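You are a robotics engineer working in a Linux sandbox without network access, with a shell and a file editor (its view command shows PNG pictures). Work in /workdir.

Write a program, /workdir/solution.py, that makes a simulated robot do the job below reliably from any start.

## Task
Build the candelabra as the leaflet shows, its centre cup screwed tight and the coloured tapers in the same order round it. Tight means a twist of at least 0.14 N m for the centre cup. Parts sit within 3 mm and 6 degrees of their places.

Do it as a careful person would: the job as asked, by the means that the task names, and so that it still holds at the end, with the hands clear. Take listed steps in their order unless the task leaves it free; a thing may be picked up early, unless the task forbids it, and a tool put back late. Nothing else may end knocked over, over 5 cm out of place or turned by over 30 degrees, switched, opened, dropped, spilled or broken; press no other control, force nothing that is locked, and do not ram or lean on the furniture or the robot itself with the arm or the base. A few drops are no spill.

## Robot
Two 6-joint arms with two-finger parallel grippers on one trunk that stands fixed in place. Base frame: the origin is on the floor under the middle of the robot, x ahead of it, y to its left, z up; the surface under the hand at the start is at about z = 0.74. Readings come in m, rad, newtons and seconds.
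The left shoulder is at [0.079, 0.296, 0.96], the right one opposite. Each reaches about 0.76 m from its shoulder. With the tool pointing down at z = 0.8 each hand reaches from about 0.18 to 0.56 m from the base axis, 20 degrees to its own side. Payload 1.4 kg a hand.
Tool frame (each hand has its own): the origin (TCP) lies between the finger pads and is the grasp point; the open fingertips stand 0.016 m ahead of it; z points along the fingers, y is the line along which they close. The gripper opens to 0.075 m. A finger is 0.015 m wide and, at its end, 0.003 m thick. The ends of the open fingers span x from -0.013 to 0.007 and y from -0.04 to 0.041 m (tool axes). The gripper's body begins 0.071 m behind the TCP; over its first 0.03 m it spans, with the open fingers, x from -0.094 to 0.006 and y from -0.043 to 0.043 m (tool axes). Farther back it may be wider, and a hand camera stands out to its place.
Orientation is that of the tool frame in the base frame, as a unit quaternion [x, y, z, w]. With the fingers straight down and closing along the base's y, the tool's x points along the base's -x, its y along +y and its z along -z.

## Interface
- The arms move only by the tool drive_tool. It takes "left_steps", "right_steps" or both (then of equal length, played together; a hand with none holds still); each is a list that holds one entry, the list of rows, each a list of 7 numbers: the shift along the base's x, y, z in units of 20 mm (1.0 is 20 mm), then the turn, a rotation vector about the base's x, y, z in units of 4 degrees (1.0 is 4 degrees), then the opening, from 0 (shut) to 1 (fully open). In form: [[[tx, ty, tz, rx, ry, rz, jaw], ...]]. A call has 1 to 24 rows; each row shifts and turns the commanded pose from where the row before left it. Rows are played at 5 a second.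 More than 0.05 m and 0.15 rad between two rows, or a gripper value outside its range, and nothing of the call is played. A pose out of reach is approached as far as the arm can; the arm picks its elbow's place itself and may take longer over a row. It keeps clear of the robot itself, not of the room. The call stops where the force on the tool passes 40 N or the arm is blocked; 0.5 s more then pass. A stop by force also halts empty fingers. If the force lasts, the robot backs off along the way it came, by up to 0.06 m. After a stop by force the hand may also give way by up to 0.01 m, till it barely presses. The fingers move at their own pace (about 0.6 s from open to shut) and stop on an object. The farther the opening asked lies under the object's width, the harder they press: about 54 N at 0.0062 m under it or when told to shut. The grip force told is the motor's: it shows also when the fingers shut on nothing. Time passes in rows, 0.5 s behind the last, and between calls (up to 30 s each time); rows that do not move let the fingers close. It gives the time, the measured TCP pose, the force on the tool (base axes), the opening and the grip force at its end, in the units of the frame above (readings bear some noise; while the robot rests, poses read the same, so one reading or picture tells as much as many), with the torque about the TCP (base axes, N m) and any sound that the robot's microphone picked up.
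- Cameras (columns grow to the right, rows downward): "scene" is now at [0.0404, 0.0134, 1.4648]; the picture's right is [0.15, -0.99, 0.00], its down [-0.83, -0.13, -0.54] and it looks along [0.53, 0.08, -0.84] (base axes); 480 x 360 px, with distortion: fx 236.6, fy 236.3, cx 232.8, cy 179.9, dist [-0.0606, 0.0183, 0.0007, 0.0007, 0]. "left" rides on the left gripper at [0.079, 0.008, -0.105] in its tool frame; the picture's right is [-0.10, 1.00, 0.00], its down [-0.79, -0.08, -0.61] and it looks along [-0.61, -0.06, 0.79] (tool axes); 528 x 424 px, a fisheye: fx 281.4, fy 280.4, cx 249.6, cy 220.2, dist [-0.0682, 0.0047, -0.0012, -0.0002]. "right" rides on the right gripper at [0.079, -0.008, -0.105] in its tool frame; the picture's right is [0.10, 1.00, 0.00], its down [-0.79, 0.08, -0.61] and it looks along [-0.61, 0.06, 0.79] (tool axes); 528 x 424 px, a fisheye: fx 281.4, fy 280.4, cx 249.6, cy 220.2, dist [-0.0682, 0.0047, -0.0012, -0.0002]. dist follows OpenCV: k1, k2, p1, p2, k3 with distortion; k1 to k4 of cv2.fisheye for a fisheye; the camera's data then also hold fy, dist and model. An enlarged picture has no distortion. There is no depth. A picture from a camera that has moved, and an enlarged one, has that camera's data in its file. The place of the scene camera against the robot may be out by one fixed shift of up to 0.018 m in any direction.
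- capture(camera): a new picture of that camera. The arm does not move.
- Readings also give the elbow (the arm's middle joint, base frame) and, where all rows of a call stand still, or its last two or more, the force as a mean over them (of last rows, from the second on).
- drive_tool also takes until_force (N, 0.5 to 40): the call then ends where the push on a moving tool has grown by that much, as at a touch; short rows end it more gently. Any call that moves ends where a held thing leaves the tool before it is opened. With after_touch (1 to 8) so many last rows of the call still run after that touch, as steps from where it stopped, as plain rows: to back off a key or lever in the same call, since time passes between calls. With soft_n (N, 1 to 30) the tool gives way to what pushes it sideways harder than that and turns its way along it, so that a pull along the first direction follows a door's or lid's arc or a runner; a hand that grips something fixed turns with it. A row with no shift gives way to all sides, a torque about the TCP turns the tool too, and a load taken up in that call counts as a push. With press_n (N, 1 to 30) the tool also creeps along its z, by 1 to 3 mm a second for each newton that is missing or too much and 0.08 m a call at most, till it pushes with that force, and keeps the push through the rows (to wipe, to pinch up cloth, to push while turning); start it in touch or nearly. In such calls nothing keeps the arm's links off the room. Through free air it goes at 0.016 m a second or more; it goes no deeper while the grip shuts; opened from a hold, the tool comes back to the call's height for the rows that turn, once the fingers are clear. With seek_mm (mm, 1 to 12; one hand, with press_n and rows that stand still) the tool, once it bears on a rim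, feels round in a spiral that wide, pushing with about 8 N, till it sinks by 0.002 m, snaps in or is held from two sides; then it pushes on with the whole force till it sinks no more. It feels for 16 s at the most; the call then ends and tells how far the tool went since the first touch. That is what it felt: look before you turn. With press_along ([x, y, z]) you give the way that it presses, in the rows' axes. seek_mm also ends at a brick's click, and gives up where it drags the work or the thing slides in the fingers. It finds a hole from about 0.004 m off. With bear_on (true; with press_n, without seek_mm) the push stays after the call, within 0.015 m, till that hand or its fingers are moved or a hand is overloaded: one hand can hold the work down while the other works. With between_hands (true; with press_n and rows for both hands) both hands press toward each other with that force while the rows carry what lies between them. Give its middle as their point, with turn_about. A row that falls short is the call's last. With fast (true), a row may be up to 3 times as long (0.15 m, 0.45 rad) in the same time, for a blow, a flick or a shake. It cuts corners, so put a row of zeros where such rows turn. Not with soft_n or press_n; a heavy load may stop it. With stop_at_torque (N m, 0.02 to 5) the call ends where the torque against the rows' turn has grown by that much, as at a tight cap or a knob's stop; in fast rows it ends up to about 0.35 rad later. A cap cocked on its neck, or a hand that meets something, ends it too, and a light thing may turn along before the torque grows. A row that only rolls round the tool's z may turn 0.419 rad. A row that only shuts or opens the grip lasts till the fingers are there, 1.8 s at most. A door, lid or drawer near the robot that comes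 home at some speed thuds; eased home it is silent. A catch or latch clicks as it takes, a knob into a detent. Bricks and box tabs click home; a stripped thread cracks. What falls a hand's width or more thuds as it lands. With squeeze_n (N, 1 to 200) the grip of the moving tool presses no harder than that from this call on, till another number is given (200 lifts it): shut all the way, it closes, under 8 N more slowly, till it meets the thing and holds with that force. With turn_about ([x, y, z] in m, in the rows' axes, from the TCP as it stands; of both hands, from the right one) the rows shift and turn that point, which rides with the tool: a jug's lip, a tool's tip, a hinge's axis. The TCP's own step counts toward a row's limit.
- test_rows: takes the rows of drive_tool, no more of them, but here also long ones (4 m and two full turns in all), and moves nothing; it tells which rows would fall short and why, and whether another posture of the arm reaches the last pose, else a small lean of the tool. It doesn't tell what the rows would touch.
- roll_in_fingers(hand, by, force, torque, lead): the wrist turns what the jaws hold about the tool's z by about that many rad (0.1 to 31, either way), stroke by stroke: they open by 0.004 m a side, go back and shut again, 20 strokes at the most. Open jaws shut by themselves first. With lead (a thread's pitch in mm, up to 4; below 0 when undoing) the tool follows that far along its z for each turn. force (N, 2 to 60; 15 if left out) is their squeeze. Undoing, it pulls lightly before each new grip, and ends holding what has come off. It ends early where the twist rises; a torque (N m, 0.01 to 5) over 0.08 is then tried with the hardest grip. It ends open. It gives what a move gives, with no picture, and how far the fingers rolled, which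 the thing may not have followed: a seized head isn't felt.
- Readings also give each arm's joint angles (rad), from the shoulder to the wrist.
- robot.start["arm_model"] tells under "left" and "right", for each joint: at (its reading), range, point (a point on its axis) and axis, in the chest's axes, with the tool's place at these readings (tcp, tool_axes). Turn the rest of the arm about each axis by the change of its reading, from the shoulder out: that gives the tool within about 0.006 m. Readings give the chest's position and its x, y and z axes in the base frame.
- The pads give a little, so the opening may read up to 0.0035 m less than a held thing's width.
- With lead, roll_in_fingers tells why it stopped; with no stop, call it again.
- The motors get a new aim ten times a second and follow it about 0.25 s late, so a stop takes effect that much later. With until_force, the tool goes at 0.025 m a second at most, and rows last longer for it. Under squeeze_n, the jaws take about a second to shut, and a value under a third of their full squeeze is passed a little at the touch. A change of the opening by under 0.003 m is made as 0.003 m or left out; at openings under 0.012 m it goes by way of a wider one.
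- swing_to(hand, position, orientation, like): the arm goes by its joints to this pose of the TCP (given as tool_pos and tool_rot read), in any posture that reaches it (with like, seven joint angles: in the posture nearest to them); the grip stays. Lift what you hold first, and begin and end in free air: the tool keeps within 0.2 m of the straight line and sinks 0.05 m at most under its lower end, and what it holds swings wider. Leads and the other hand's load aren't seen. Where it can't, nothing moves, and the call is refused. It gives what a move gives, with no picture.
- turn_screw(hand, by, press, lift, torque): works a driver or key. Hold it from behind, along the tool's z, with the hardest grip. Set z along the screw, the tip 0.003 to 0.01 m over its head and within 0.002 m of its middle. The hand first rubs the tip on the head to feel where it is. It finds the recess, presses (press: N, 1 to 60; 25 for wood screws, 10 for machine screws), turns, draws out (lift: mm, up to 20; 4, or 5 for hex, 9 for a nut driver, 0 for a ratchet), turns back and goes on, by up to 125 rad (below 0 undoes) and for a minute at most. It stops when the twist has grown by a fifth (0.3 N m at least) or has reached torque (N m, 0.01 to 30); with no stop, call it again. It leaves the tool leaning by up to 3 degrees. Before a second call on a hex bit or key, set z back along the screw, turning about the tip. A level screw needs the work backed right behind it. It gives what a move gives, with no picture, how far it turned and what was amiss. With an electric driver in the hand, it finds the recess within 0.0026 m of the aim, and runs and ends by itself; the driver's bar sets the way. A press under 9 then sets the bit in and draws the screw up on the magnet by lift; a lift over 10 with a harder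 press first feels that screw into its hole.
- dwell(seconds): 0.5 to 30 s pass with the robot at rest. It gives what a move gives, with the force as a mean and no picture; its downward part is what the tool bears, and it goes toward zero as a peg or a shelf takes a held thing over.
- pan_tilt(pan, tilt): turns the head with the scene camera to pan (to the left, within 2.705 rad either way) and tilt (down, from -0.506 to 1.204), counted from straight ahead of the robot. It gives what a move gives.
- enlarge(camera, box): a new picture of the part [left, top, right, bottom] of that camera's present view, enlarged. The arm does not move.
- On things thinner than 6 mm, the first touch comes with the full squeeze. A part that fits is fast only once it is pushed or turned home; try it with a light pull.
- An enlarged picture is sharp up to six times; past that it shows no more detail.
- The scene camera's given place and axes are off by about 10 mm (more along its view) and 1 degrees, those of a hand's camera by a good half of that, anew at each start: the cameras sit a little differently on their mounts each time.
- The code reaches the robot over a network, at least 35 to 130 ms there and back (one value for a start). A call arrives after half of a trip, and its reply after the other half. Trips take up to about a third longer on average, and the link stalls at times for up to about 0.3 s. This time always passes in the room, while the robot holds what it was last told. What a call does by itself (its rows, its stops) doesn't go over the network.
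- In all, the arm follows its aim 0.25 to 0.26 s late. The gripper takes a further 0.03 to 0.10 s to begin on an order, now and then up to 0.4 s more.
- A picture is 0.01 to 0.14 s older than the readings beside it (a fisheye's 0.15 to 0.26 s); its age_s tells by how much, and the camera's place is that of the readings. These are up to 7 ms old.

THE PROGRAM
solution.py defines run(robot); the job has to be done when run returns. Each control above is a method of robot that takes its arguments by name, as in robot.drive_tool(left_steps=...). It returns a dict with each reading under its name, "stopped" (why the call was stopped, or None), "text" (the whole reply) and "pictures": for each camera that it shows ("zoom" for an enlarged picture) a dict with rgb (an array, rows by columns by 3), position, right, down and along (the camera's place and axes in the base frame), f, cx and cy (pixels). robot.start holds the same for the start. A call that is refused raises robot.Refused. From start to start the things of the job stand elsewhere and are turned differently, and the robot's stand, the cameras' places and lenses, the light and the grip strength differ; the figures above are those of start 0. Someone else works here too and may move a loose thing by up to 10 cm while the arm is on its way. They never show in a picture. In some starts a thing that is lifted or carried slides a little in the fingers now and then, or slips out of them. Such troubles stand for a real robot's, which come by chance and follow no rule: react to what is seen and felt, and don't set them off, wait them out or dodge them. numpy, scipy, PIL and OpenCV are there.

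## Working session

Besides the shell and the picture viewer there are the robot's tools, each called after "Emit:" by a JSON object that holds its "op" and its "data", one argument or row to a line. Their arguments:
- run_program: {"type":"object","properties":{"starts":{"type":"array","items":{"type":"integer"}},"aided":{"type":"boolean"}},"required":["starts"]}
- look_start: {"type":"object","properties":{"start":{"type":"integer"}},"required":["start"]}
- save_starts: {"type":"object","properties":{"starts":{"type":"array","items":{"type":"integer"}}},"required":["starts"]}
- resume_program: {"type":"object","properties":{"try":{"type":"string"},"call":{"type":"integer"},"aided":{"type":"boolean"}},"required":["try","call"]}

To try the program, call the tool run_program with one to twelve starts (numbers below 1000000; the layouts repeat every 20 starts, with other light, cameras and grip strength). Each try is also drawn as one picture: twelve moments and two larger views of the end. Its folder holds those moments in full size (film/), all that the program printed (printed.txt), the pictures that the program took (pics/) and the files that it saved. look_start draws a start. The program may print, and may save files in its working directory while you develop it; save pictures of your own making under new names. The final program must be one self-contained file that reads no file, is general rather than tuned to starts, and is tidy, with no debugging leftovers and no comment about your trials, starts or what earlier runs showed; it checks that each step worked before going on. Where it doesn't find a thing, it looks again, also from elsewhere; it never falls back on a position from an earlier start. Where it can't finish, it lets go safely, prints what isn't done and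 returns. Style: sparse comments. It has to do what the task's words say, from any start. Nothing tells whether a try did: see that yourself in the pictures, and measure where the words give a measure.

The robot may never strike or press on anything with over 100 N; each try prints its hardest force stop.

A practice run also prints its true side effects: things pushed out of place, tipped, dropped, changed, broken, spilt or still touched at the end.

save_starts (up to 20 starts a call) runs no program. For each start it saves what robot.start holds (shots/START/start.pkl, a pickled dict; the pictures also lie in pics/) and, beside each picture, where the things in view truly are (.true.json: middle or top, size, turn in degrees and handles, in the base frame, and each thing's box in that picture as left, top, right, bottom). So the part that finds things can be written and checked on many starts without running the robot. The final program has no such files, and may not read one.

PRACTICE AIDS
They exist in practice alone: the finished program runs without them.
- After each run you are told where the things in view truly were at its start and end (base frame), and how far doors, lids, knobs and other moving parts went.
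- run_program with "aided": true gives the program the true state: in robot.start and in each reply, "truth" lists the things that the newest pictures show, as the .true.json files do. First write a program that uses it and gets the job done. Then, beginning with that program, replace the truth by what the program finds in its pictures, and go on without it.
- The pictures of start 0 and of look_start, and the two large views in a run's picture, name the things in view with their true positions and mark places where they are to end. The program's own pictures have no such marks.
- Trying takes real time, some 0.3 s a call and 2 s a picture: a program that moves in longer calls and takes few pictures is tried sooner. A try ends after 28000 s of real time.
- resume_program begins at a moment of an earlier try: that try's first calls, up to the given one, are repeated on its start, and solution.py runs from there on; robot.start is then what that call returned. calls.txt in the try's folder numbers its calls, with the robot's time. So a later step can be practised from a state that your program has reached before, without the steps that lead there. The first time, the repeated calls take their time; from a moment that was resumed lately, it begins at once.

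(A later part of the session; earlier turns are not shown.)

View /workdir/tmp/a.png

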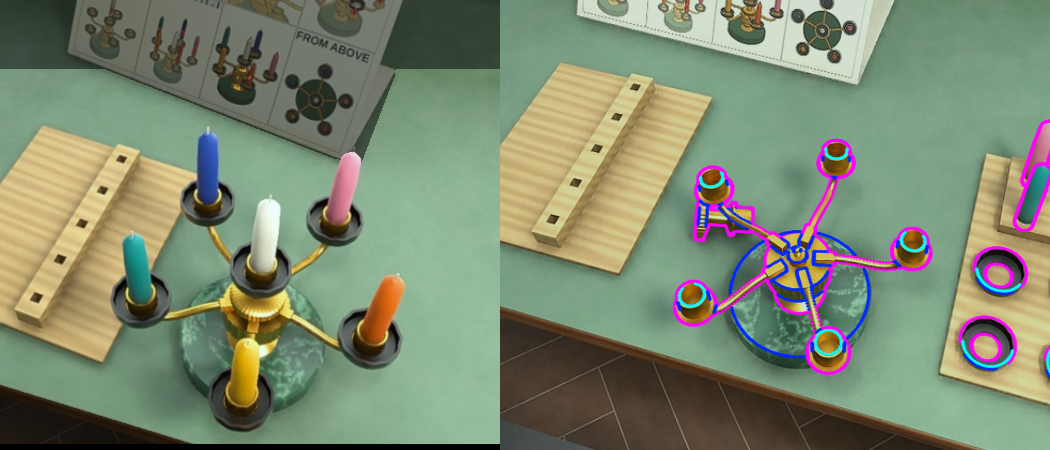

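```bash
cd /workdir; ls runs | tail -30; for s in 90 97; do echo == $s; tail -5 runs/028_start$s/printed.txt | cut -c1-250; tail -8 runs/028_start$s/log.txt | cut -c1-220; tail -3 runs/028_start$s/calls.txt | cut -c1-200; done
```

```text
025_start81
025_start82
025_start83
025_start84
025_start86
025_start87
026_start85
026_start88
026_start89
026_start90
026_start91
026_start92
026_start93
026_start94
026_start95
026_start96
026_start97
026_start98
028_start80
028_start85
028_start88
028_start89
028_start90
028_start91
028_start92
028_start93
028_start94
028_start95
028_start96
028_start97
== 90
   route 1 nodes
   #875 drive_tool t=1378.8 r n=16 F=[0.6 -0.1 -0.1] w=42.3  
   #876 pan_tilt t=1380.3 l n=0 F=[0.7 -0.2 -0.2] w=73.1  
   #877 capture t=0.0 l n=0 F=[] w=0.0  
SURVEY call 886 found 19 members 15 foot [0.319 0.034 0.740] 104  8s ['yellow', 'orange', 'pink', 'blue', 'teal']
   next_move right pink at [0.493 -0.167 0.785] tilt 97 lean 60 -> [0.278 -0.066 0.853]
>> take pink   call 886
   route 1 nodes
885 1384.5 s enlarge
886 1384.9 s enlarge
887 1410.0 s drive_tool
== 97
   next_move none
PRINT Trouble: no hand can take the blue. call 803
SURVEY call 809 found 17 members 15 foot [0.354 0.055 0.740] -14  6s ['yellow', 'orange', 'pink', 'blue', 'teal']
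   next_move none
SHIFT blue right makeshift w20 [0.643 -0.457 0.766] tilt 71 pad [-2 1 90] lean 42
>> take blue   call 809
   route 1 nodes
   #810 drive_tool t=1269.2 r n=18 F=[-2.5 0.1 -0.1] w=31.1  
809 1244.3 s enlarge
810 1269.2 s drive_tool
811 1269.2 s enlarge
```

```bash
cd /workdir; wc -l src/*; cat src/70_survey.py
```

```text
   193 src/10_geom.py
   179 src/20_shape.py
   332 src/30_fit.py
   134 src/40_parts.py
   308 src/50_hand.py
   109 src/60_room.py
   314 src/70_survey.py
   252 src/80_plan.py
   405 src/85_work.py
   270 src/90_job.py
  2496 total
# ---------------------------------------------------------------- finding things with the scene camera

FLAT = spread(np.array([2, 2, 0.3]), np.array([0.2, 0.2, 1.5]))
STANDING = spread(np.array([2, 2, 1]), np.array([1.5, 1.5, 2]))
LYING = spread(3, 5)


def blobs(mask, least):
    """The pixels of each patch of a mask, largest first."""
    count, labels, stats, _ = cv2.connectedComponentsWithStats(mask.astype(np.uint8))
    order = [i for i in 1 + np.argsort(-stats[1:, 4]) if stats[i, 4] >= least]
    return [np.argwhere(labels == i)[:, ::-1] for i in order]


def opened(mask, size):
    return cv2.morphologyEx(mask.astype(np.uint8), cv2.MORPH_OPEN, np.ones((size, size), np.uint8)) > 0


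def closed(mask, size):
    return cv2.morphologyEx(mask.astype(np.uint8), cv2.MORPH_CLOSE, np.ones((size, size), np.uint8)) > 0


def grown(mask, size):
    return cv2.dilate(mask.astype(np.uint8), np.ones((size, size), np.uint8)) > 0


def filled(mask, pixels):
    """A mask of the convex hull of some pixels."""
    return cv2.fillConvexPoly(np.zeros(mask.shape[:2], np.uint8), cv2.convexHull(pixels.astype(np.int32)), 1) > 0


def silhouette(picture, body, step=1):
    """The top left pixel of a box round a body, and where in the box the body shows."""
    corners = np.clip(picture.project(body.point(body.shape.hull)), -60, (picture.width + 60, picture.height + 60))
    low, high = np.floor(corners.min(0) / step).astype(int), np.ceil(corners.max(0) / step).astype(int)
    grid = np.dstack(np.meshgrid(np.arange(low[0], high[0] + 1), np.arange(low[1], high[1] + 1))) * step
    depth = body.shape.depth(apply(inv(body.T), picture.T[:3, 3]), picture.rays(grid.reshape(-1, 2)) @ body.T[:3, :3])
    return low, np.isfinite(depth).reshape(grid.shape[:2])


def covered(picture, bodies):
    mask = np.zeros((picture.height, picture.width), bool)
    for body in bodies:
        low, shown = silhouette(picture, body)
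        pixels = np.argwhere(shown)[:, ::-1] + low
        mask[tuple(pixels[picture.holds(pixels)].T[::-1])] = True
    return mask


def attitudes(shape, rolls=range(0, 360, 30)):
    """Ways in which a loose part may stand or lie; an arm rests on both its ends."""
    if shape is ARM:
        turns = [[rot(pitch * DEG * EY) @ rot(roll * DEG * EX) for pitch in range(-24, 13)] for roll in rolls]
        return [max(row, key=lambda R: ((shape.hull - shape.middle) @ R[2]).min()) for row in turns]
    return [rot(pitch * DEG * EY) for pitch in {CENTRE_CUP: (0, 98), DISH: (0,), UPTURNED: (180,)}.get(shape, (0, 90))]


def resting_turns(shape):
    return [rot(a * DEG * UP) @ R for R in attitudes(shape) for a in range(0, 360, 360 if abs(R[2, 2]) > 0.999 else 15)]


def read_order(picture):
    """The colours in the leaflet's view from above, clockwise, or None."""
    rgb = picture.smooth()
    light = rgb.sum(-1)
    paper = opened(light > 0.7 * np.percentile(light, 90), 3)
    drawn = np.ones(light.shape, np.uint8)
    for patch in blobs(paper, 350):
        drawn[tuple(patch.T[::-1])] = 0
    depth = cv2.GaussianBlur(cv2.distanceTransform(drawn, cv2.DIST_L2, 5), (0, 0), 1.5)
    discs = peaks_of(depth, 400, 15)[:, ::-1]
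    discs = discs[picture.holds(discs, 8) & (depth[tuple(discs.T[::-1])] > 5)]
    radii = depth[tuple(discs.T[::-1])]
    names = [name for name in WAX if name != "white"]
    for middle, radius in zip(discs, radii):
        away = np.linalg.norm(discs - middle, axis=1) / (radius + 1e-6)
        cups = discs[(abs(away - 1.55) < 0.35) & (abs(radii - 0.35 * radius) < 0.12 * radius)]
        if len(cups) != 5 or norm(cups.mean(0) - middle) > 0.3 * radius:
            continue
        cups = sorted(cups, key=lambda cup: bearing(cup - middle))
        colours = np.array([cv2.getRectSubPix(rgb, (int(0.22 * radius) + 1,) * 2, cup.astype(float)).mean((0, 1)) for cup in cups])
        hues, wanted = (unit(c - c.mean(1, keepdims=True)) for c in (colours, np.array([WAX[name] for name in names])))
        likeness = hues @ wanted.T
        best = linear_sum_assignment(-likeness)[1]
        if likeness[range(5), best].min() > 0.6:
            return [names[i] for i in best]
    return None


class Survey:
    """Finds things in one picture of the whole work place."""

    def __init__(self, room, picture):
        self.room, self.picture, self.rgb = room, picture, picture.smooth()
        self.bare = greenish(self.rgb) & (self.rgb[..., 1] > 1.1 * self.rgb[..., 0])
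        patches = blobs(opened(self.bare, 15), 20000)
        if not patches:
            raise Failed("the table is not in sight")
        self.outline = cv2.convexHull(np.vstack(patches).astype(np.int32))[:, 0]
        self.table = filled(self.rgb, self.outline)
        self.found, self.taken = [], np.zeros_like(self.table)

    def add(self, body):
        self.found.append(body)
        self.taken |= covered(self.picture, [body])

    def mask(self, shape):
        """Where the picture has a shape's colour."""
        tint = shape.tint(self.rgb)
        if shape.tint is brass_tint:
            off_boards = ~grown(covered(self.picture, self.room.boards), 5)
            return (tint > np.where(off_boards, 0.25, 0.62)) & self.table
        if shape.tint is black_tint:
            return (tint > 0.4) & (self.rgb.sum(-1) < 450) & ~(greenish(self.rgb) & (tint < 0.9)) & self.table
        if shape is TAPERS["white"]:
            return (tint > 0.9) & (self.rgb.min(-1) > 115) & self.table
        return (tint > 0.6) & self.table

    def leaflet(self):
        """Finds the leaflet by its lower edge, and leaves it out of all later searches."""
        red, green, least = self.rgb[..., 0], self.rgb[..., 1], self.rgb.min(-1)
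        pale = red / (green + 1) + 0.25 * least / np.median(least[self.table]) > 1.2
        paper = pale & (least > 115) & (red < 1.25 * green) & (brass_tint(self.rgb) < 0.05)
        paper &= ~grown(covered(self.picture, self.room.parts), 15)
        cards = blobs(closed(opened(paper & self.table, 5), 9), 2500)
        if not cards:
            raise Failed("the leaflet is not in sight")
        sheet = min(cards, key=lambda card: card[:, 1].min() // 20)
        corners = cv2.approxPolyDP(cv2.convexHull(sheet.astype(np.int32)), 3, True)[:, 0]
        sides = [(a, b) for a, b in zip(corners, np.roll(corners, -1, 0)) if b[0] < a[0]]
        right, left = self.picture.on_level(np.array(max(sides, key=lambda side: side[0][0] - side[1][0])), TABLE)
        size = (0, -5, 0), (130, norm(left - right) / MM + 5, 330)
        card = Body("leaflet", Shape().box(*size).slab(*size).done(),
                    pose(rot((bearing(left - right) - 90 * DEG) * UP), right))
        self.table &= ~(grown(filled(self.rgb, sheet), 3) & (brass_tint(self.rgb) < 0.7))
        self.table[:max(0, int(self.picture.project(card.point([0, 0.15, 0.035]))[1]) - 25)] = False
        return card

    def clutter(self):
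        """Other things on the table, as boxes to keep clear of."""
        other = self.table & ~greenish(self.rgb) & ~grown(self.taken | covered(self.picture, self.room.boards), 21)
        boxes = []
        for patch in blobs(closed(opened(other, 7), 25), 2500):
            points = self.picture.on_level(patch[::5], TABLE + 10 * MM)[:, :2]
            centre, (a, b), angle = cv2.minAreaRect((points / MM).astype(np.float32))
            size = (-a / 2, -b / 2, 0), (a / 2, b / 2, 40)
            boxes.append(Body("clutter", Shape().box(*size).slab(*size).done(),
                              pose(rot(angle * DEG * UP), np.r_[np.array(centre) * MM, TABLE])))
        return boxes

    def board(self, shape, patch):
        """The best fit of a board to a patch of pixels."""
        centre, size, angle = cv2.minAreaRect(self.picture.on_level(patch[::7], BOARD)[:, :2].astype(np.float32))
        eye, tried = self.picture.T[:3, 3], []
        scale = np.clip(2.07 * math.sqrt(shape.half.prod() / np.prod(size)), 0.94, 1.06)
        for quarter, nearer in itertools.product(range(4), (1, scale)):
            T = pose(rot((angle + 90 * quarter) * DEG * UP), eye + nearer * ((*centre, TABLE) - eye))
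            tried.append(Body("board", shape, T, FLAT))
            fit = Fit([self.picture], tried[-1:], [Tie(tried[-1], spread(20, np.array([1, 1, 4])))])
            fit.seek(self.picture, tried[-1:], 24, 1).refine((3, 1.5), 200)
        return max(tried, key=lambda board: board.match)

    def boards(self):
        """Finds both boards, and by them the height and lean of the camera."""
        brass = brass_tint(self.rgb)
        wood = opened((wood_tint(self.rgb) > 0.15) & (brass > 0.03) & (brass < 0.62) & self.table, 5)
        patches = [patch[wood[tuple(patch.T[::-1])]] for patch in blobs(opened(self.table & ~self.bare, 31), 9000)]
        patches = sorted((patch for patch in patches if len(patch) > 4000), key=len)[-2:]
        if len(patches) < 2:
            raise Failed("the boards are not in sight")
        pairs = [[self.board(shape, patch) for shape, patch in zip((RACK, TRAY), order)] for order in (patches, patches[::-1])]
        boards = max(pairs, key=lambda pair: pair[0].match + pair[1].match)
        head, level = self.room.head, spread(np.array([30, 30, 0.1]), np.array([0.02, 0.02, 4]))
        ties = [Tie(b, level, T=levelled(b.T, TABLE)) for b in boards]
        Fit([self.picture], boards, ties + [Tie(head, spread(np.array([6, 6, 14]), 1))]).refine((3, 3, 2, 1.2, 1))
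        if min(b.match for b in boards) < 0.35:
            raise Failed("the boards are not in sight")
        for board in boards:
            board.seat = levelled(board.T, TABLE)
        self.room.boards = boards
        self.room.edge = self.picture.on_level(self.outline, TABLE)[:, :2].astype(np.float32)

    def share(self, body, mask):
        """How much of a body's free outline has its colour."""
        shown = covered(self.picture, [body]) & ~self.taken
        return (shown & mask).sum() / (shown.sum() + 30)

    def evenness(self, dish):
        """How little the light varies round a dish's hole: an upright one shows its dark inner wall there."""
        ring = np.array([r * MM * heading(a) for r in (17, 19, 21, 23, 25) for a in np.arange(0, 6.2, 0.13)])
        pixels = self.picture.project(dish.point(ring)).round().astype(int)
        light = self.rgb[tuple(pixels[self.picture.holds(pixels)].T[::-1])].sum(-1)
        return np.percentile(light, 8) / (np.median(light) + 1)

    def fit(self, body, doubt):
        return Fit([self.picture], [body], [Tie(body, doubt)], self.found + self.room.boards)

    def racked_arms(self):
        rack, mask = self.room.boards[0], self.mask(ARM)
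        for k in range(-2, 3):
            seat = pose(rot(90 * DEG * UP) @ rot(3 * DEG * EY), (52 * MM * k, -20.6 * MM, 29.9 * MM))
            arm = Body("arm", ARM, rack.T @ seat, spread(1, 2), rack, seat)
            self.fit(arm, spread(np.array([1, 1, 0.5]), 1.5)).refine((3, 2, 1))
            if arm.match > 0.45 and self.share(arm, mask) > 0.6:
                self.add(arm)

    def stood_tapers(self):
        tray = self.room.boards[1]
        for x, y in itertools.product((54.3, 114.3), (-68, 0, 68)):
            seat = pose(None, np.array([x, y, 8]) * MM)
            tapers = [Body(name, TAPERS[name], tray.T @ seat, spread(1, 2), tray, seat) for name in WAX if not self.named(name)]
            shares = [self.share(taper, self.mask(taper.shape)) for taper in tapers]
            if tapers and max(shares) > 0.35:
                taper = tapers[int(np.argmax(shares))]
                self.fit(taper, spread(np.array([0.7, 0.7, 0.3]), 1.5)).refine((3, 2, 1))
                if taper.match > 0.35:
                    self.add(taper)

    def named(self, name):
        return [body for body in self.found if body.name == name]

    def lay(self, body):
        """Slides a body along the line of sight till it rests on the ground."""
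        if body.name == "dish":
            body.T = turned_about(body.T, body.middle(), self.room.lean_at(body.p) @ attitudes(body.shape)[0] @ body.T[:3, :3].T)
        ray = unit(body.middle() - self.picture.T[:3, 3])
        points = body.point(body.shape.hull)
        body.T = shifted(body.T, ray * (points[:, 2] - self.room.ground(points, -3 * MM)).min() / -ray[2])
        higher = np.array([shifted(body.T, -by * MM * ray) for by in range(0, 40, 4)])
        gaps = self.room.gaps(higher, [body.shape.hull], self.room.boards + self.named("foot"), 0.0)[0]
        body.T = higher[np.argmax(gaps > -4 * MM)]

    def guesses(self, name, shape, turns, patch, worth):
        """Bodies whose outlines cover most of the colour near a patch, and their twins with the same outline."""
        centre = self.picture.on_level(patch.mean(0), BOARD + 10 * MM)
        low, high = patch.min(0) // 2, patch.max(0) // 2
        guesses = []
        for R in turns:
            body = Body(name, shape, pose(R, centre - R @ shape.middle))
            self.lay(body)
            corner, shown = silhouette(self.picture, body, 2)
            size = np.array(shown.shape[::-1])
            start, end = np.minimum(low, high - size) - 6, np.maximum(high, low + size) + 6
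            window = worth[start[1] + 400:end[1] + 400, start[0] + 400:end[0] + 400]
            _, score, _, at = cv2.minMaxLoc(cv2.matchTemplate(window, shown.astype(np.float32), cv2.TM_CCORR))
            pixel = self.picture.project(body.middle()) + 2 * (start + at - corner)
            body.T = shifted(body.T, self.picture.on_level(pixel, body.middle()[2]) - body.middle())
            guesses.append((score, body))
        guesses.sort(key=lambda guess: -guess[0])
        best = [body for score, body in guesses[:5] if score > 0.75 * guesses[0][0] and score > 40]
        ray = unit(centre - self.picture.T[:3, 3])
        twins = [(np.eye(3) - 2 * np.outer(ray, ray)) @ b.T[:3, :3] @ np.diag([1, -1, 1]) @ b.T[:3, :3].T for b in best]
        return best + [Body(name, shape, turned_about(b.T, b.middle(), R)) for b, R in zip(best, twins) if name != "dish"]

    def hunt(self, *names):
        """Finds loose parts of one colour."""
        sorts = [sort for sort in SORTS if sort[0] in names]
        mask, passed = self.mask(sorts[0][1]), np.zeros_like(self.table)
        while True:
            missing = [(name, shape) for name, shape, count in sorts if len(self.named(name)) < count]
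            left = mask & ~grown(self.taken, 5) & ~passed
            patches = blobs(closed(opened(left, 3), 7), 220)
            if not missing or not patches:
                return
            worth = np.pad(np.where(self.taken, 0, np.where(left, 1, -0.6))[::2, ::2].astype(np.float32), 400)
            results = [(0.0, None)]
            for name, shape in missing:
                for body in self.guesses(name, shape, resting_turns(shape), patches[0], worth):
                    for widths in ((4, 2.5, 1.5, 1), (4, 2.5, 1.5, 1), (1.5, 1)):
                        self.lay(body)
                        doubt = FLAT * 2 if name == "dish" else spread(1, 3) * widths[0]
                        fit = self.fit(body, doubt).refine(widths, 220 if widths[0] > 2 else 2000)
                    share = self.share(body, mask)
                    if body.match > 0.4 and share > 0.55 and (shape is not UPTURNED or self.evenness(body) > 0.67):
                        results.append(((body.match - 0.35) * fit.sought[body] * share * (1 + (shape is UPTURNED)), body))
            body = max(results, key=lambda result: result[0])[1]
            if body:
                body.doubt = STANDING if tilt_of(body.T) < 2 * DEG else LYING
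                self.add(body)
            else:
                passed[tuple(patches[0].T[::-1])] = True

    def candelabra(self, foot, members):
        """Finds the foot with what was built on it, and keeps the members that are still there."""
        glare = (self.rgb[..., 0] > 150) & ~self.bare
        mask = closed(((brass_tint(self.rgb) > 0.3) | glare) & self.table & ~covered(self.picture, self.room.boards), 11)
        hubs = [self.picture.on_level(patch.mean(0), TABLE + 0.07) - 0.07 * UP for patch in blobs(opened(mask, 15), 900)[:4]]
        yaws = range(0, 360, 18) if members else range(0, 72, 24)
        starts = [foot.T] * bool(members) + [pose(rot(yaw * DEG * UP) @ foot.T[:3, :3], hub) for yaw in yaws for hub in hubs]
        seats = [inv(body.on.T) @ body.T for body in members]
        results, before = [], foot.T
        for start in starts:
            foot.T = levelled(start, TABLE)
            for body, seat in zip(members, seats):
                body.T = body.on.T @ seat
            ties = [Tie(foot, FLAT * (8, 8, 1, 1, 1, 8))] + [Tie(body, spread(0.2, 0.4), body.on) for body in members]
            fit = Fit([self.picture], [foot] + members, ties, self.room.boards)
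            fit.seek(self.picture, fit.shown, 24, 1).refine((3, 1.5, 1), 200)
            results.append((fit.match, fit.poses()))
            if members and fit.match > 0.58:
                break
        match, poses = max(results, key=lambda result: result[0], default=(0, None))
        if match < 0.45:
            self.room.move(foot, before)
            raise Failed("the foot is not in sight")
        fit.restore(poses)
        foot.seat, foot.doubt = levelled(foot.T, TABLE), FLAT
        self.add(foot)
        self.table |= covered(self.picture, members)
        for body in members:
            hidden = covered(self.picture, [b for b in [foot] + members if b.shape.tint is not body.shape.tint])
            shown = covered(self.picture, [body]) & ~hidden
            if body.on in self.found and (self.mask(body.shape) & shown).sum() > 0.25 * (shown.sum() - 150):
                self.add(body)
```

```bash
cd /workdir; cat src/85_work.py
```

```text
# ---------------------------------------------------------------- what one hand does

SEATED = spread(0.5, 2.5)
JUST_PUT = spread(np.array([0.5, 0.5, 2.5]), 3)
GRASP_SLACK, ENTRY_SLACK = spread(np.array([1.8, 1.8, 1.2]), 2.5), spread(np.array([0.7, 0.7, 2]), 1.3)
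TIGHT = 0.35  # N m as read, of which the wrist's friction may be 0.15


def root_of(body):
    return root_of(body.on) if body.on else body


def grip_doubt(seat, slip=1):
    """How a part may have moved in the fingers, in its own axes: mostly it swivels between the pads."""
    lever = np.eye(6)
    lever[:3, 3:] = -skew(seat[:3, 3] - PAD)
    lever = np.kron(np.eye(2), seat[:3, :3].T) @ lever
    return lever @ np.diag(spread(1.2 * np.array([slip, 1, slip]), np.array([1.5, 3, 1.5]) * slip) ** 2) @ lever.T


class Worker:
    """Fetches parts and puts them in, guided by the hand's camera."""

    def __init__(self, hand, room, planner):
        self.hand, self.room, self.planner, self.grip = hand, room, planner, None
        self.home = self.aloft(1.1)

    def aloft(self, outward):
        yaw = outward if self.hand.side == "left" else -outward
        return pose(tool_axes(yaw, 0), self.hand.chain.base + 0.24 * heading(yaw) + UP)

    def calibrate(self):
        for outward in (0, 0.4, -0.3, 0.8):
            self.hand.follow([self.hand.solve(self.aloft(outward))[0]], still=1)
            if self.hand.calibrate():
                return
        raise Failed(f"the {self.hand.side} camera does not show the fingers")

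    def travel(self, goal):
        self.hand.follow(self.planner.route(self.hand, goal), still=1)

    def parked(self):
        return norm(self.hand.body.p - self.home[:3, 3]) < 0.04

    def park(self):
        if not self.parked():
            self.travel(self.home)

    def look(self, target, point=None, twice=False):
        """Corrects the poses of the hand, of what it holds, and of a target and its neighbours."""
        hand = self.hand
        wanted = [target] + [hand.held] * (hand.held not in (None, target))
        framed = [b.point(b.shape.hull) for b in (wanted if point is None else wanted[1:])]
        point = target.middle() if point is None else point
        framed = np.vstack([point, point + 0.04 * np.eye(3), point - 0.04 * np.eye(3)] + framed)
        pictures = [hand.picture(framed, 25)] + ([self.room.picture(framed)] if twice else [])
        for widen, nearer in ((1, 0), (4, 0), (4, 15), (4, -15)):
            lost = self.locate(pictures, wanted, point, widen, nearer * MM * unit(point - pictures[0].T[:3, 3]))
            if not lost:
                return
        raise Failed(f"the {lost.name} is not where it was expected")

    def locate(self, pictures, wanted, point, widen, offset):
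        """Fits the bodies round a point to the pictures; returns one of the wanted ones if it was not found."""
        hand, room, target, picture = self.hand, self.room, wanted[0], pictures[0]
        seen = [b for b in room.boards + room.parts if in_sight(picture, b)]
        near = sorted(seen, key=lambda b: norm(b.middle() - point) - b.shape.radius)[:7]
        shown = list(dict.fromkeys(wanted + near))
        roots = {root_of(b) for b in shown}
        tied = [b for b in room.boards + room.parts if root_of(b) in roots]
        ties = {b: Tie(b, b.doubt, b.on, b.seat) for b in tied} | {hand.body: hand.tie()}
        if root_of(target) in room.parts:
            ties[root_of(target)].weight /= widen ** 2
        fit = Fit([picture], shown, list(ties.values()), room.boards + room.parts + [hand.body])
        before = {b: b.T for b in ties}
        reach = np.clip(3 * fit.slack(picture, target, target.middle()), 16, 130)
        standing = [b for b in shown if b is not hand.held]
        rigid = Fit([picture], standing, [ties[b] for b in (hand.body, hand.held) if b], fit.others)
        rigid.restore([shifted(T, offset) for T in rigid.poses()])
        rigid.seek(picture, standing, reach, 4).refine((3, 2), 200)
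        if hand.held:
            ties[hand.held].T = self.find_held(picture, fit.others)
        if target is not hand.held and target.match < 0.6:
            fit.seek(picture, [target], min(reach, 40 * widen), 2)
        if widen > 1 and target.seat is None and target.match < 0.5:
            ties[target].T = self.find_propped(picture, target, fit.others)
        fit.refine((3, 2, 1.2, 0.8))
        lost = next((b for b in wanted if not self.found(fit, b)), None)
        if not lost and len(pictures) > 1:
            fit = self.from_above(fit, pictures[1], wanted)
        for body, T in before.items():
            if lost or body in room.parts and not body.on and body.seat is None and body is not target:
                body.T = T
        if not lost:
            at = fit.slot[hand.body]
            hand.learn(fit.covariance[at, at])
            for body in tied:
                if body.name == "foot" and not body.on:
                    body.seat, body.doubt = levelled(body.T, TABLE), FLAT
        return lost

    def found(self, fit, body):
        """A part of the candelabra or on a board that hardly shows is vouched for by the others there."""
        if fit.sought[body] < 70 and root_of(body).name in ("foot", "board"):
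            return sum(fit.found[b] for b in fit.shown if root_of(b) is root_of(body)) > 12
        return body.match > 0.42 and fit.found[body] > 25

    def find_held(self, picture, others):
        """Fits the held part, and returns the seat to expect it in: a new one if it has slid in the fingers."""
        hand, part = self.hand, self.hand.held
        fit = Fit([picture], [part], [Tie(part, part.doubt, hand.body, part.seat)], others)
        evidence = fit.seek(picture, [part], 24, 2).evidence(part)
        kept, match = part.T, part.match
        if match < 0.67:
            pad, axes = hand.body.point(PAD), hand.T[:3, :3]
            turns = [rot(swivel * DEG * axes[:, 1]) @ rot(spin * DEG * kept[:3, :3] @ self.grip.axis)
                     for swivel in (-24, -12, 0, 12, 24) for spin in ((0,) if self.grip.round else (-12, 0, 12))]
            poses = [shifted(turned_about(hand.T @ part.seat, pad, R), slide * MM * axes[:, 2]) for R in turns for slide in (0, 9)]
            fit = Fit([picture], [part], [Tie(part, grip_doubt(part.seat, 5), hand.body, part.seat)], others)
            if fit.ransack(part, poses, 30) > 1.15 * evidence + 8 and part.match > 0.5:
                return inv(hand.T) @ part.T
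        part.T, part.match = kept, match
        return part.seat

    def find_propped(self, picture, part, others):
        """Fits a loose part as if it leant on something, and returns the pose to expect it in."""
        kept, turns = part.T, [rot(tilt * DEG * heading(k * math.pi / 4)) for tilt in (14, 28) for k in range(8)]
        fit = Fit([picture], [part], [Tie(part, spread(10, 18))], others)
        if fit.ransack(part, [turned_about(kept, part.middle(), R) for R in turns], 50) < 50:
            part.T = kept
        return part.T

    def from_above(self, fit, picture, wanted):
        """Adds the scene camera's picture to a fit, which settles the depth along the hand camera's view."""
        picture.carrier = Body("head", None, self.room.head.T)
        tie = Tie(picture.carrier, spread(8, 0.6))
        above = Fit([picture], fit.shown, [tie], fit.others)
        above.seek(picture, [b for b in fit.shown if root_of(b) is root_of(wanted[0])], 50).refine((3, 2, 1.5), 200)
        if above.match < 0.35:
            return fit
        return Fit(fit.pictures + [picture], fit.shown, fit.ties + [tie], fit.others).refine((3, 2, 1.5, 1, 0.8))

    def scan(self, name, point):
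        """Looks round a point for a lost part, and tells whether it is there."""
        room, hand = self.room, self.hand
        picture = hand.picture(point[None], 200)
        known = [body for body in room.boards + room.parts if in_sight(picture, body)]
        Fit([picture], known, [hand.tie()], [hand.body]).seek(picture, known, 50, 4).refine((3, 2), 200)
        survey = Survey(room, picture)
        survey.table &= ~grown(covered(picture, [b for b in known if b in room.parts] + room.fixtures[:1] + [hand.body]), 13)
        survey.hunt(name)
        hand.update()
        for body in survey.found[:1]:
            body.doubt = 2 * LYING
            room.parts.append(body)
        return bool(survey.found)

    def take(self, part, hold, kind=None):
        hand, kind = self.hand, kind or KINDS[part.name]
        hand.jaw = kind.opening / 0.075
        with self.planner.attempt(part.T @ hold):
            self.travel(backed(part.T @ hold, Planner.STANDOFF))
            upward = part.T[2, :3]
            self.look(part)
            if upward @ part.T[2, :3] < math.cos(12 * DEG):
                raise Misjudged(f"the {part.name} lies otherwise than it seemed")
            hand.line(backed(part.T @ hold, 28 * MM))
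            self.look(part)
            self.grasp(part, hold, kind)

    def grasp(self, part, hold, kind):
        hand, self.grip = self.hand, kind
        hand.settle(part.T @ hold, PAD, GRASP_SLACK, 3)
        hand.open_to(0, kind.squeeze)
        if not kind.fits(hand.width):
            hand.open_to(kind.opening)
            raise Failed(f"the fingers did not close on the {part.name}")
        seat = inv(hand.T) @ part.T
        middle, axis = apply(seat, apply(hold, PAD)), seat[:3, :3] @ kind.axis
        seat = shifted(turned_about(seat, middle, align(axis, axis * (1, 0, 1))), -middle[1] * EY)
        hand.held, part.on, part.seat, part.doubt = part, hand.body, seat, grip_doubt(seat)
        hand.update()

    def lift(self):
        hand = self.hand
        goal = shifted(hand.T, Planner.RISE * UP)
        for _ in range(2):
            if goal[2, 3] - hand.T[2, 3] > 8 * MM:
                hand.line(goal, 0.008)

    def let_go(self, doubt, on=None, seat=None):
        hand, part = self.hand, self.hand.held
        hand.relax()
        hand.held, part.on, part.seat, part.doubt = None, on, seat, doubt
        hand.open_to(self.grip.opening)

    def draw_back(self):
        hand = self.hand
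        poses = np.array([backed(hand.T, by * MM) for by in range(5, 56, 5)])
        hand.through(poses[:max(4, np.cumprod(hand.solve(poses)[1] > 0.02).sum())])

    def slide_foot(self, foot, hold, goal):
        """Slides the foot by its hub, pulling upward a little so that its friction does not tip it."""
        self.take(foot, hold)
        way = between(foot.T, goal)
        poses = [shifted(nudged(foot.T, way * share), 12 * MM * UP) for share in np.linspace(0, 1, 16)]
        try:
            self.hand.through(np.array(poses + [goal]) @ inv(foot.seat), 0.012, False)
        finally:
            self.let_go(FLAT * (3, 3, 1, 1, 1, 3))
            foot.seat = levelled(foot.T, TABLE)
            self.room.move(foot, foot.seat)
        self.draw_back()
        self.look(foot)

    def lay_down(self, T):
        """Lays the held part on the ground, and leaves it to the next survey to find how it has come to rest."""
        hand, part = self.hand, self.hand.held
        self.travel(shifted(T, Planner.HOVER * UP) @ inv(part.seat))
        with contextlib.suppress(Failed):
            self.look(part)
        hand.line(shifted(T, -3 * MM * UP) @ inv(part.seat), 0.005, False)
        self.let_go(LYING)
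        self.draw_back()

    def recover(self):
        """After trouble: forgets a part that has left the fingers, and gets clear of things."""
        hand, part = self.hand, self.hand.held
        if part and not self.grip.fits(hand.width):
            self.room.parts.remove(part)
            self.let_go(None)
        if self.parked() or self.planner.clearance(hand, hand.q[None])[0][0] > 15 * MM:
            return
        if hand.held:
            self.lift()
        else:
            self.draw_back()

    def sees_tip(self):
        return self.planner.in_view(self.hand, self.grip, inv(self.hand.held.seat)[None])[0] > 0

    def place_for(self, empty):
        """The best of the empty places for the part in the hand, if it is still held well enough for any."""
        part = self.hand.held
        try:
            self.look(part)
        except Failed:
            return None
        holds = (SPINS if self.grip.round else SPINS[:1]) @ inv(part.seat)
        rated = [(self.planner.to_put(self.hand, part, place.T, holds).max(), place) for place in empty
                 if place.name == part.name and self.grip is KINDS[part.name] and self.sees_tip()]
        score, place = max(rated, key=lambda pair: pair[0], default=(0, None))
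        return place if score > 0.1 else None

    def spin_for(self, place):
        """How the held part is best turned about its axis, if it is round."""
        hand, part = self.hand, self.hand.held
        spins = SPINS if self.grip.round else SPINS[:1]
        scores = self.planner.to_put(hand, part, place.T, spins @ inv(part.seat))
        if not scores.any():
            raise Failed(f"the {part.name} can't be put in as it is held")
        return spins[np.argmax(scores * (1 + 0.3 * (np.roll(scores, 1) + np.roll(scores, -1))))]

    def gauge(self, place, spin):
        """Looks, and tells how far aside of its place the held part's tip is, how high, and how it leans."""
        part, tip = self.hand.held, self.grip.tip
        self.look(place.on, place.T[:3, 3], True)
        away = apply(inv(place.T @ spin), part.point(tip)) - tip
        return norm(away[:2]), away[2], norm(between(place.T @ spin, part.T)[3:])

    def lower(self, place, spin, height, free=True):
        """Takes the held part to a height over its place."""
        hand, part = self.hand, self.hand.held
        goal, tip = shifted(place.T @ spin, height * UP) @ inv(part.seat), apply(part.seat, self.grip.tip)
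        if free:
            hand.settle(goal, tip, ENTRY_SLACK, 3)
        else:
            hand.nudge(goal, tip, ENTRY_SLACK * (1, 1, 0.5, 1, 1, 1), False)
        return self.gauge(place, spin)

    def wiggle(self, place, spin, heights, radius, rock):
        """Presses the held part down, circling so that it finds its hole, or rocking so that it does not bind."""
        goal, poses = place.T @ spin, []
        for share in np.linspace(0, 1, 31)[1:]:
            swing = min(share / (0.7 if radius > MM else 0.15), 1, (1 - share) / 0.1)
            way = swing * heading(5 * math.pi * share)
            T = shifted(goal, np.interp(share, (0, 0.7), heights) * UP + radius * way)
            poses.append(turned_about(T, goal[:3, 3], rot(rock * (way - 0.5 * swing * goal[:3, 1]))))
        self.hand.through(np.array(poses) @ inv(self.hand.held.seat), 0.5 * max(radius, rock / 4), False)
        return self.gauge(place, spin)

    def enter(self, place, spin):
        """Starts the held part in its place; returns how high it still is."""
        kind, part = self.grip, self.hand.held
        for radius in (3 * MM, 4 * MM, 5 * MM):
            # A taper's end is easily taken for the rim of its cup, so the last clear look at it is trusted.
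            part.doubt = grip_doubt(part.seat, 0.3 if kind is TAPER_KIND else 1)
            for _ in range(3):
                aside, _, lean = self.lower(place, spin, kind.entry + 4 * MM)
                if aside < 1.2 * MM and lean < 2 * DEG:
                    break
            part.doubt = grip_doubt(part.seat)
            if aside > 5 * MM or not self.sees_tip():
                break
            height = self.lower(place, spin, kind.entry - 7 * MM, False)[1]
            if height > kind.entry - 2.2 * MM:
                height = self.wiggle(place, spin, [kind.entry - 6 * MM] * 2, radius, 0)[1]
            if height < kind.entry - 2.2 * MM:
                return height
        raise Failed(f"the {part.name} does not go in")

    def put_in(self, place, spin):
        kind = self.grip
        self.travel(shifted(place.T @ spin, (kind.entry + Planner.HOVER) * UP) @ inv(self.hand.held.seat))
        self.look(place.on, place.T[:3, 3])
        height = self.enter(place, spin)
        for extra, rock in ((4, 2), (6, 3), (9, 3.5), (12, 4)):
            goal = kind.rest - extra * MM
            if height < kind.rest + 1.2 * MM:
                break
            if not kind.round:
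                height = self.wiggle(place, spin, (height - 3 * MM, goal), 0, rock * DEG)[1]
            elif extra < 6:
                height = self.lower(place, spin, goal, False)[1]
            else:
                height = self.wiggle(place, spin, (height - 3 * MM, max(goal, height - 7 * MM)), 2 * MM, 0)[1]

    def mount(self, place):
        """Puts the held part in; if it does not sit right then, it stays a loose part."""
        part, spin = self.hand.held, self.spin_for(place)
        seat = shifted(place.seat @ spin, self.grip.rest * UP)
        with self.planner.attempt(place.T @ spin @ inv(part.seat)):
            self.put_in(place, spin)
        self.let_go(JUST_PUT, place.on, seat)
        self.draw_back()
        try:
            self.look(part, None, True)
        finally:
            part.doubt = LYING
        off = between(place.on.T @ seat, part.T)
        if math.hypot(*off[:2], max(off[2], 0)) < 2.8 * MM and norm(off[3:5]) < 5 * DEG:
            place.part, part.doubt = part, SEATED
        else:
            part.seat = inv(place.on.T) @ part.T

    def circle(self, foot, T, angle, step=0.035, free=False, **options):
        """Takes the hand from a pose round the foot's axis, as along the thread."""
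        angles = np.linspace(0, angle, int(abs(angle) / 0.15) + 2)[1:]
        poses = [shifted(turned_about(T, foot.p, rot(a * UP)), a / (2 * math.pi) * PITCH * MM * UP) for a in angles]
        self.hand.through(poses, step, free, **options)

    def twist(self, foot, angle, step=0.035, **options):
        """Turns the held cup clockwise on its stud, bearing down a little."""
        cup = self.hand.held
        upright = shifted(turned_about(cup.T, cup.p, align(cup.T[:3, 2], UP)), (foot.p - cup.p) * (1, 1, 0) - 2 * MM * UP)
        self.circle(foot, upright @ inv(cup.seat), -angle, step, **options)

    def wind(self, place, span):
        """Turns the held cup; tells whether that has made it tight."""
        hand, cup, foot = self.hand, self.hand.held, place.on
        count = math.ceil(span / (75 * DEG))
        for _ in range(count):
            try:
                self.twist(foot, span / count, 0.035 if (cup.p - place.T[:3, 3])[2] > 0.7 * MM else 0.011, stop_at_torque=0.2)
                met = hand.reading("torque")[2] > 0.25
            except Stopped:
                met = True
            foot.doubt = FLAT * (1, 1, 1, 1, 1, 4)
            self.look(foot, place.T[:3, 3])
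            if met:
                for lead in (2, 2, 3, 3, 4, 5, 6):
                    self.twist(foot, lead * DEG)
                    if hand.reading("torque")[2] > TIGHT:
                        return True
                return False
        return False

    def stroke(self, place, span, hold):
        """Grips the cup, winds it, and goes back with open fingers unless it is tight."""
        hand, cup, foot = self.hand, place.part, place.on
        facing = levelled(cup.T, 0)[:3, :3]
        self.look(cup)
        self.grasp(cup, hold, CUP_KIND)
        try:
            tight = self.wind(place, span)
        finally:
            self.let_go(JUST_PUT, foot, inv(foot.T) @ pose(facing, (*foot.p[:2], cup.p[2])))
            cup.T = foot.T @ cup.seat
        if not tight:
            start = shifted(cup.T @ hold, 3 * MM * UP)
            turned = wrap(bearing(start[:3, 1]) - bearing(hand.T[:3, 1]) - span / 2) + span / 2
            self.circle(foot, turned_about(start, foot.p, rot(-turned * UP)), turned, free=True)
        return tight

    def screw(self, place):
        hand, cup = self.hand, place.part
        span, hold = self.planner.stroke(hand, cup)
        hand.jaw = CUP_KIND.opening / 0.075
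        with self.planner.attempt(cup.T @ hold):
            self.travel(backed(cup.T @ hold, 22 * MM))
            tight = any(self.stroke(place, span, hold) for _ in range(int(7 * 2 * math.pi / span) + 3))
            self.draw_back()
            if not tight or (cup.p - place.T[:3, 3])[2] > 1.8 * MM:
                raise Failed("the centre cup does not screw down")
        cup.seat, cup.doubt = shifted(cup.seat, place.seat[:3, 3] - cup.seat[:3, 3]), SEATED
```

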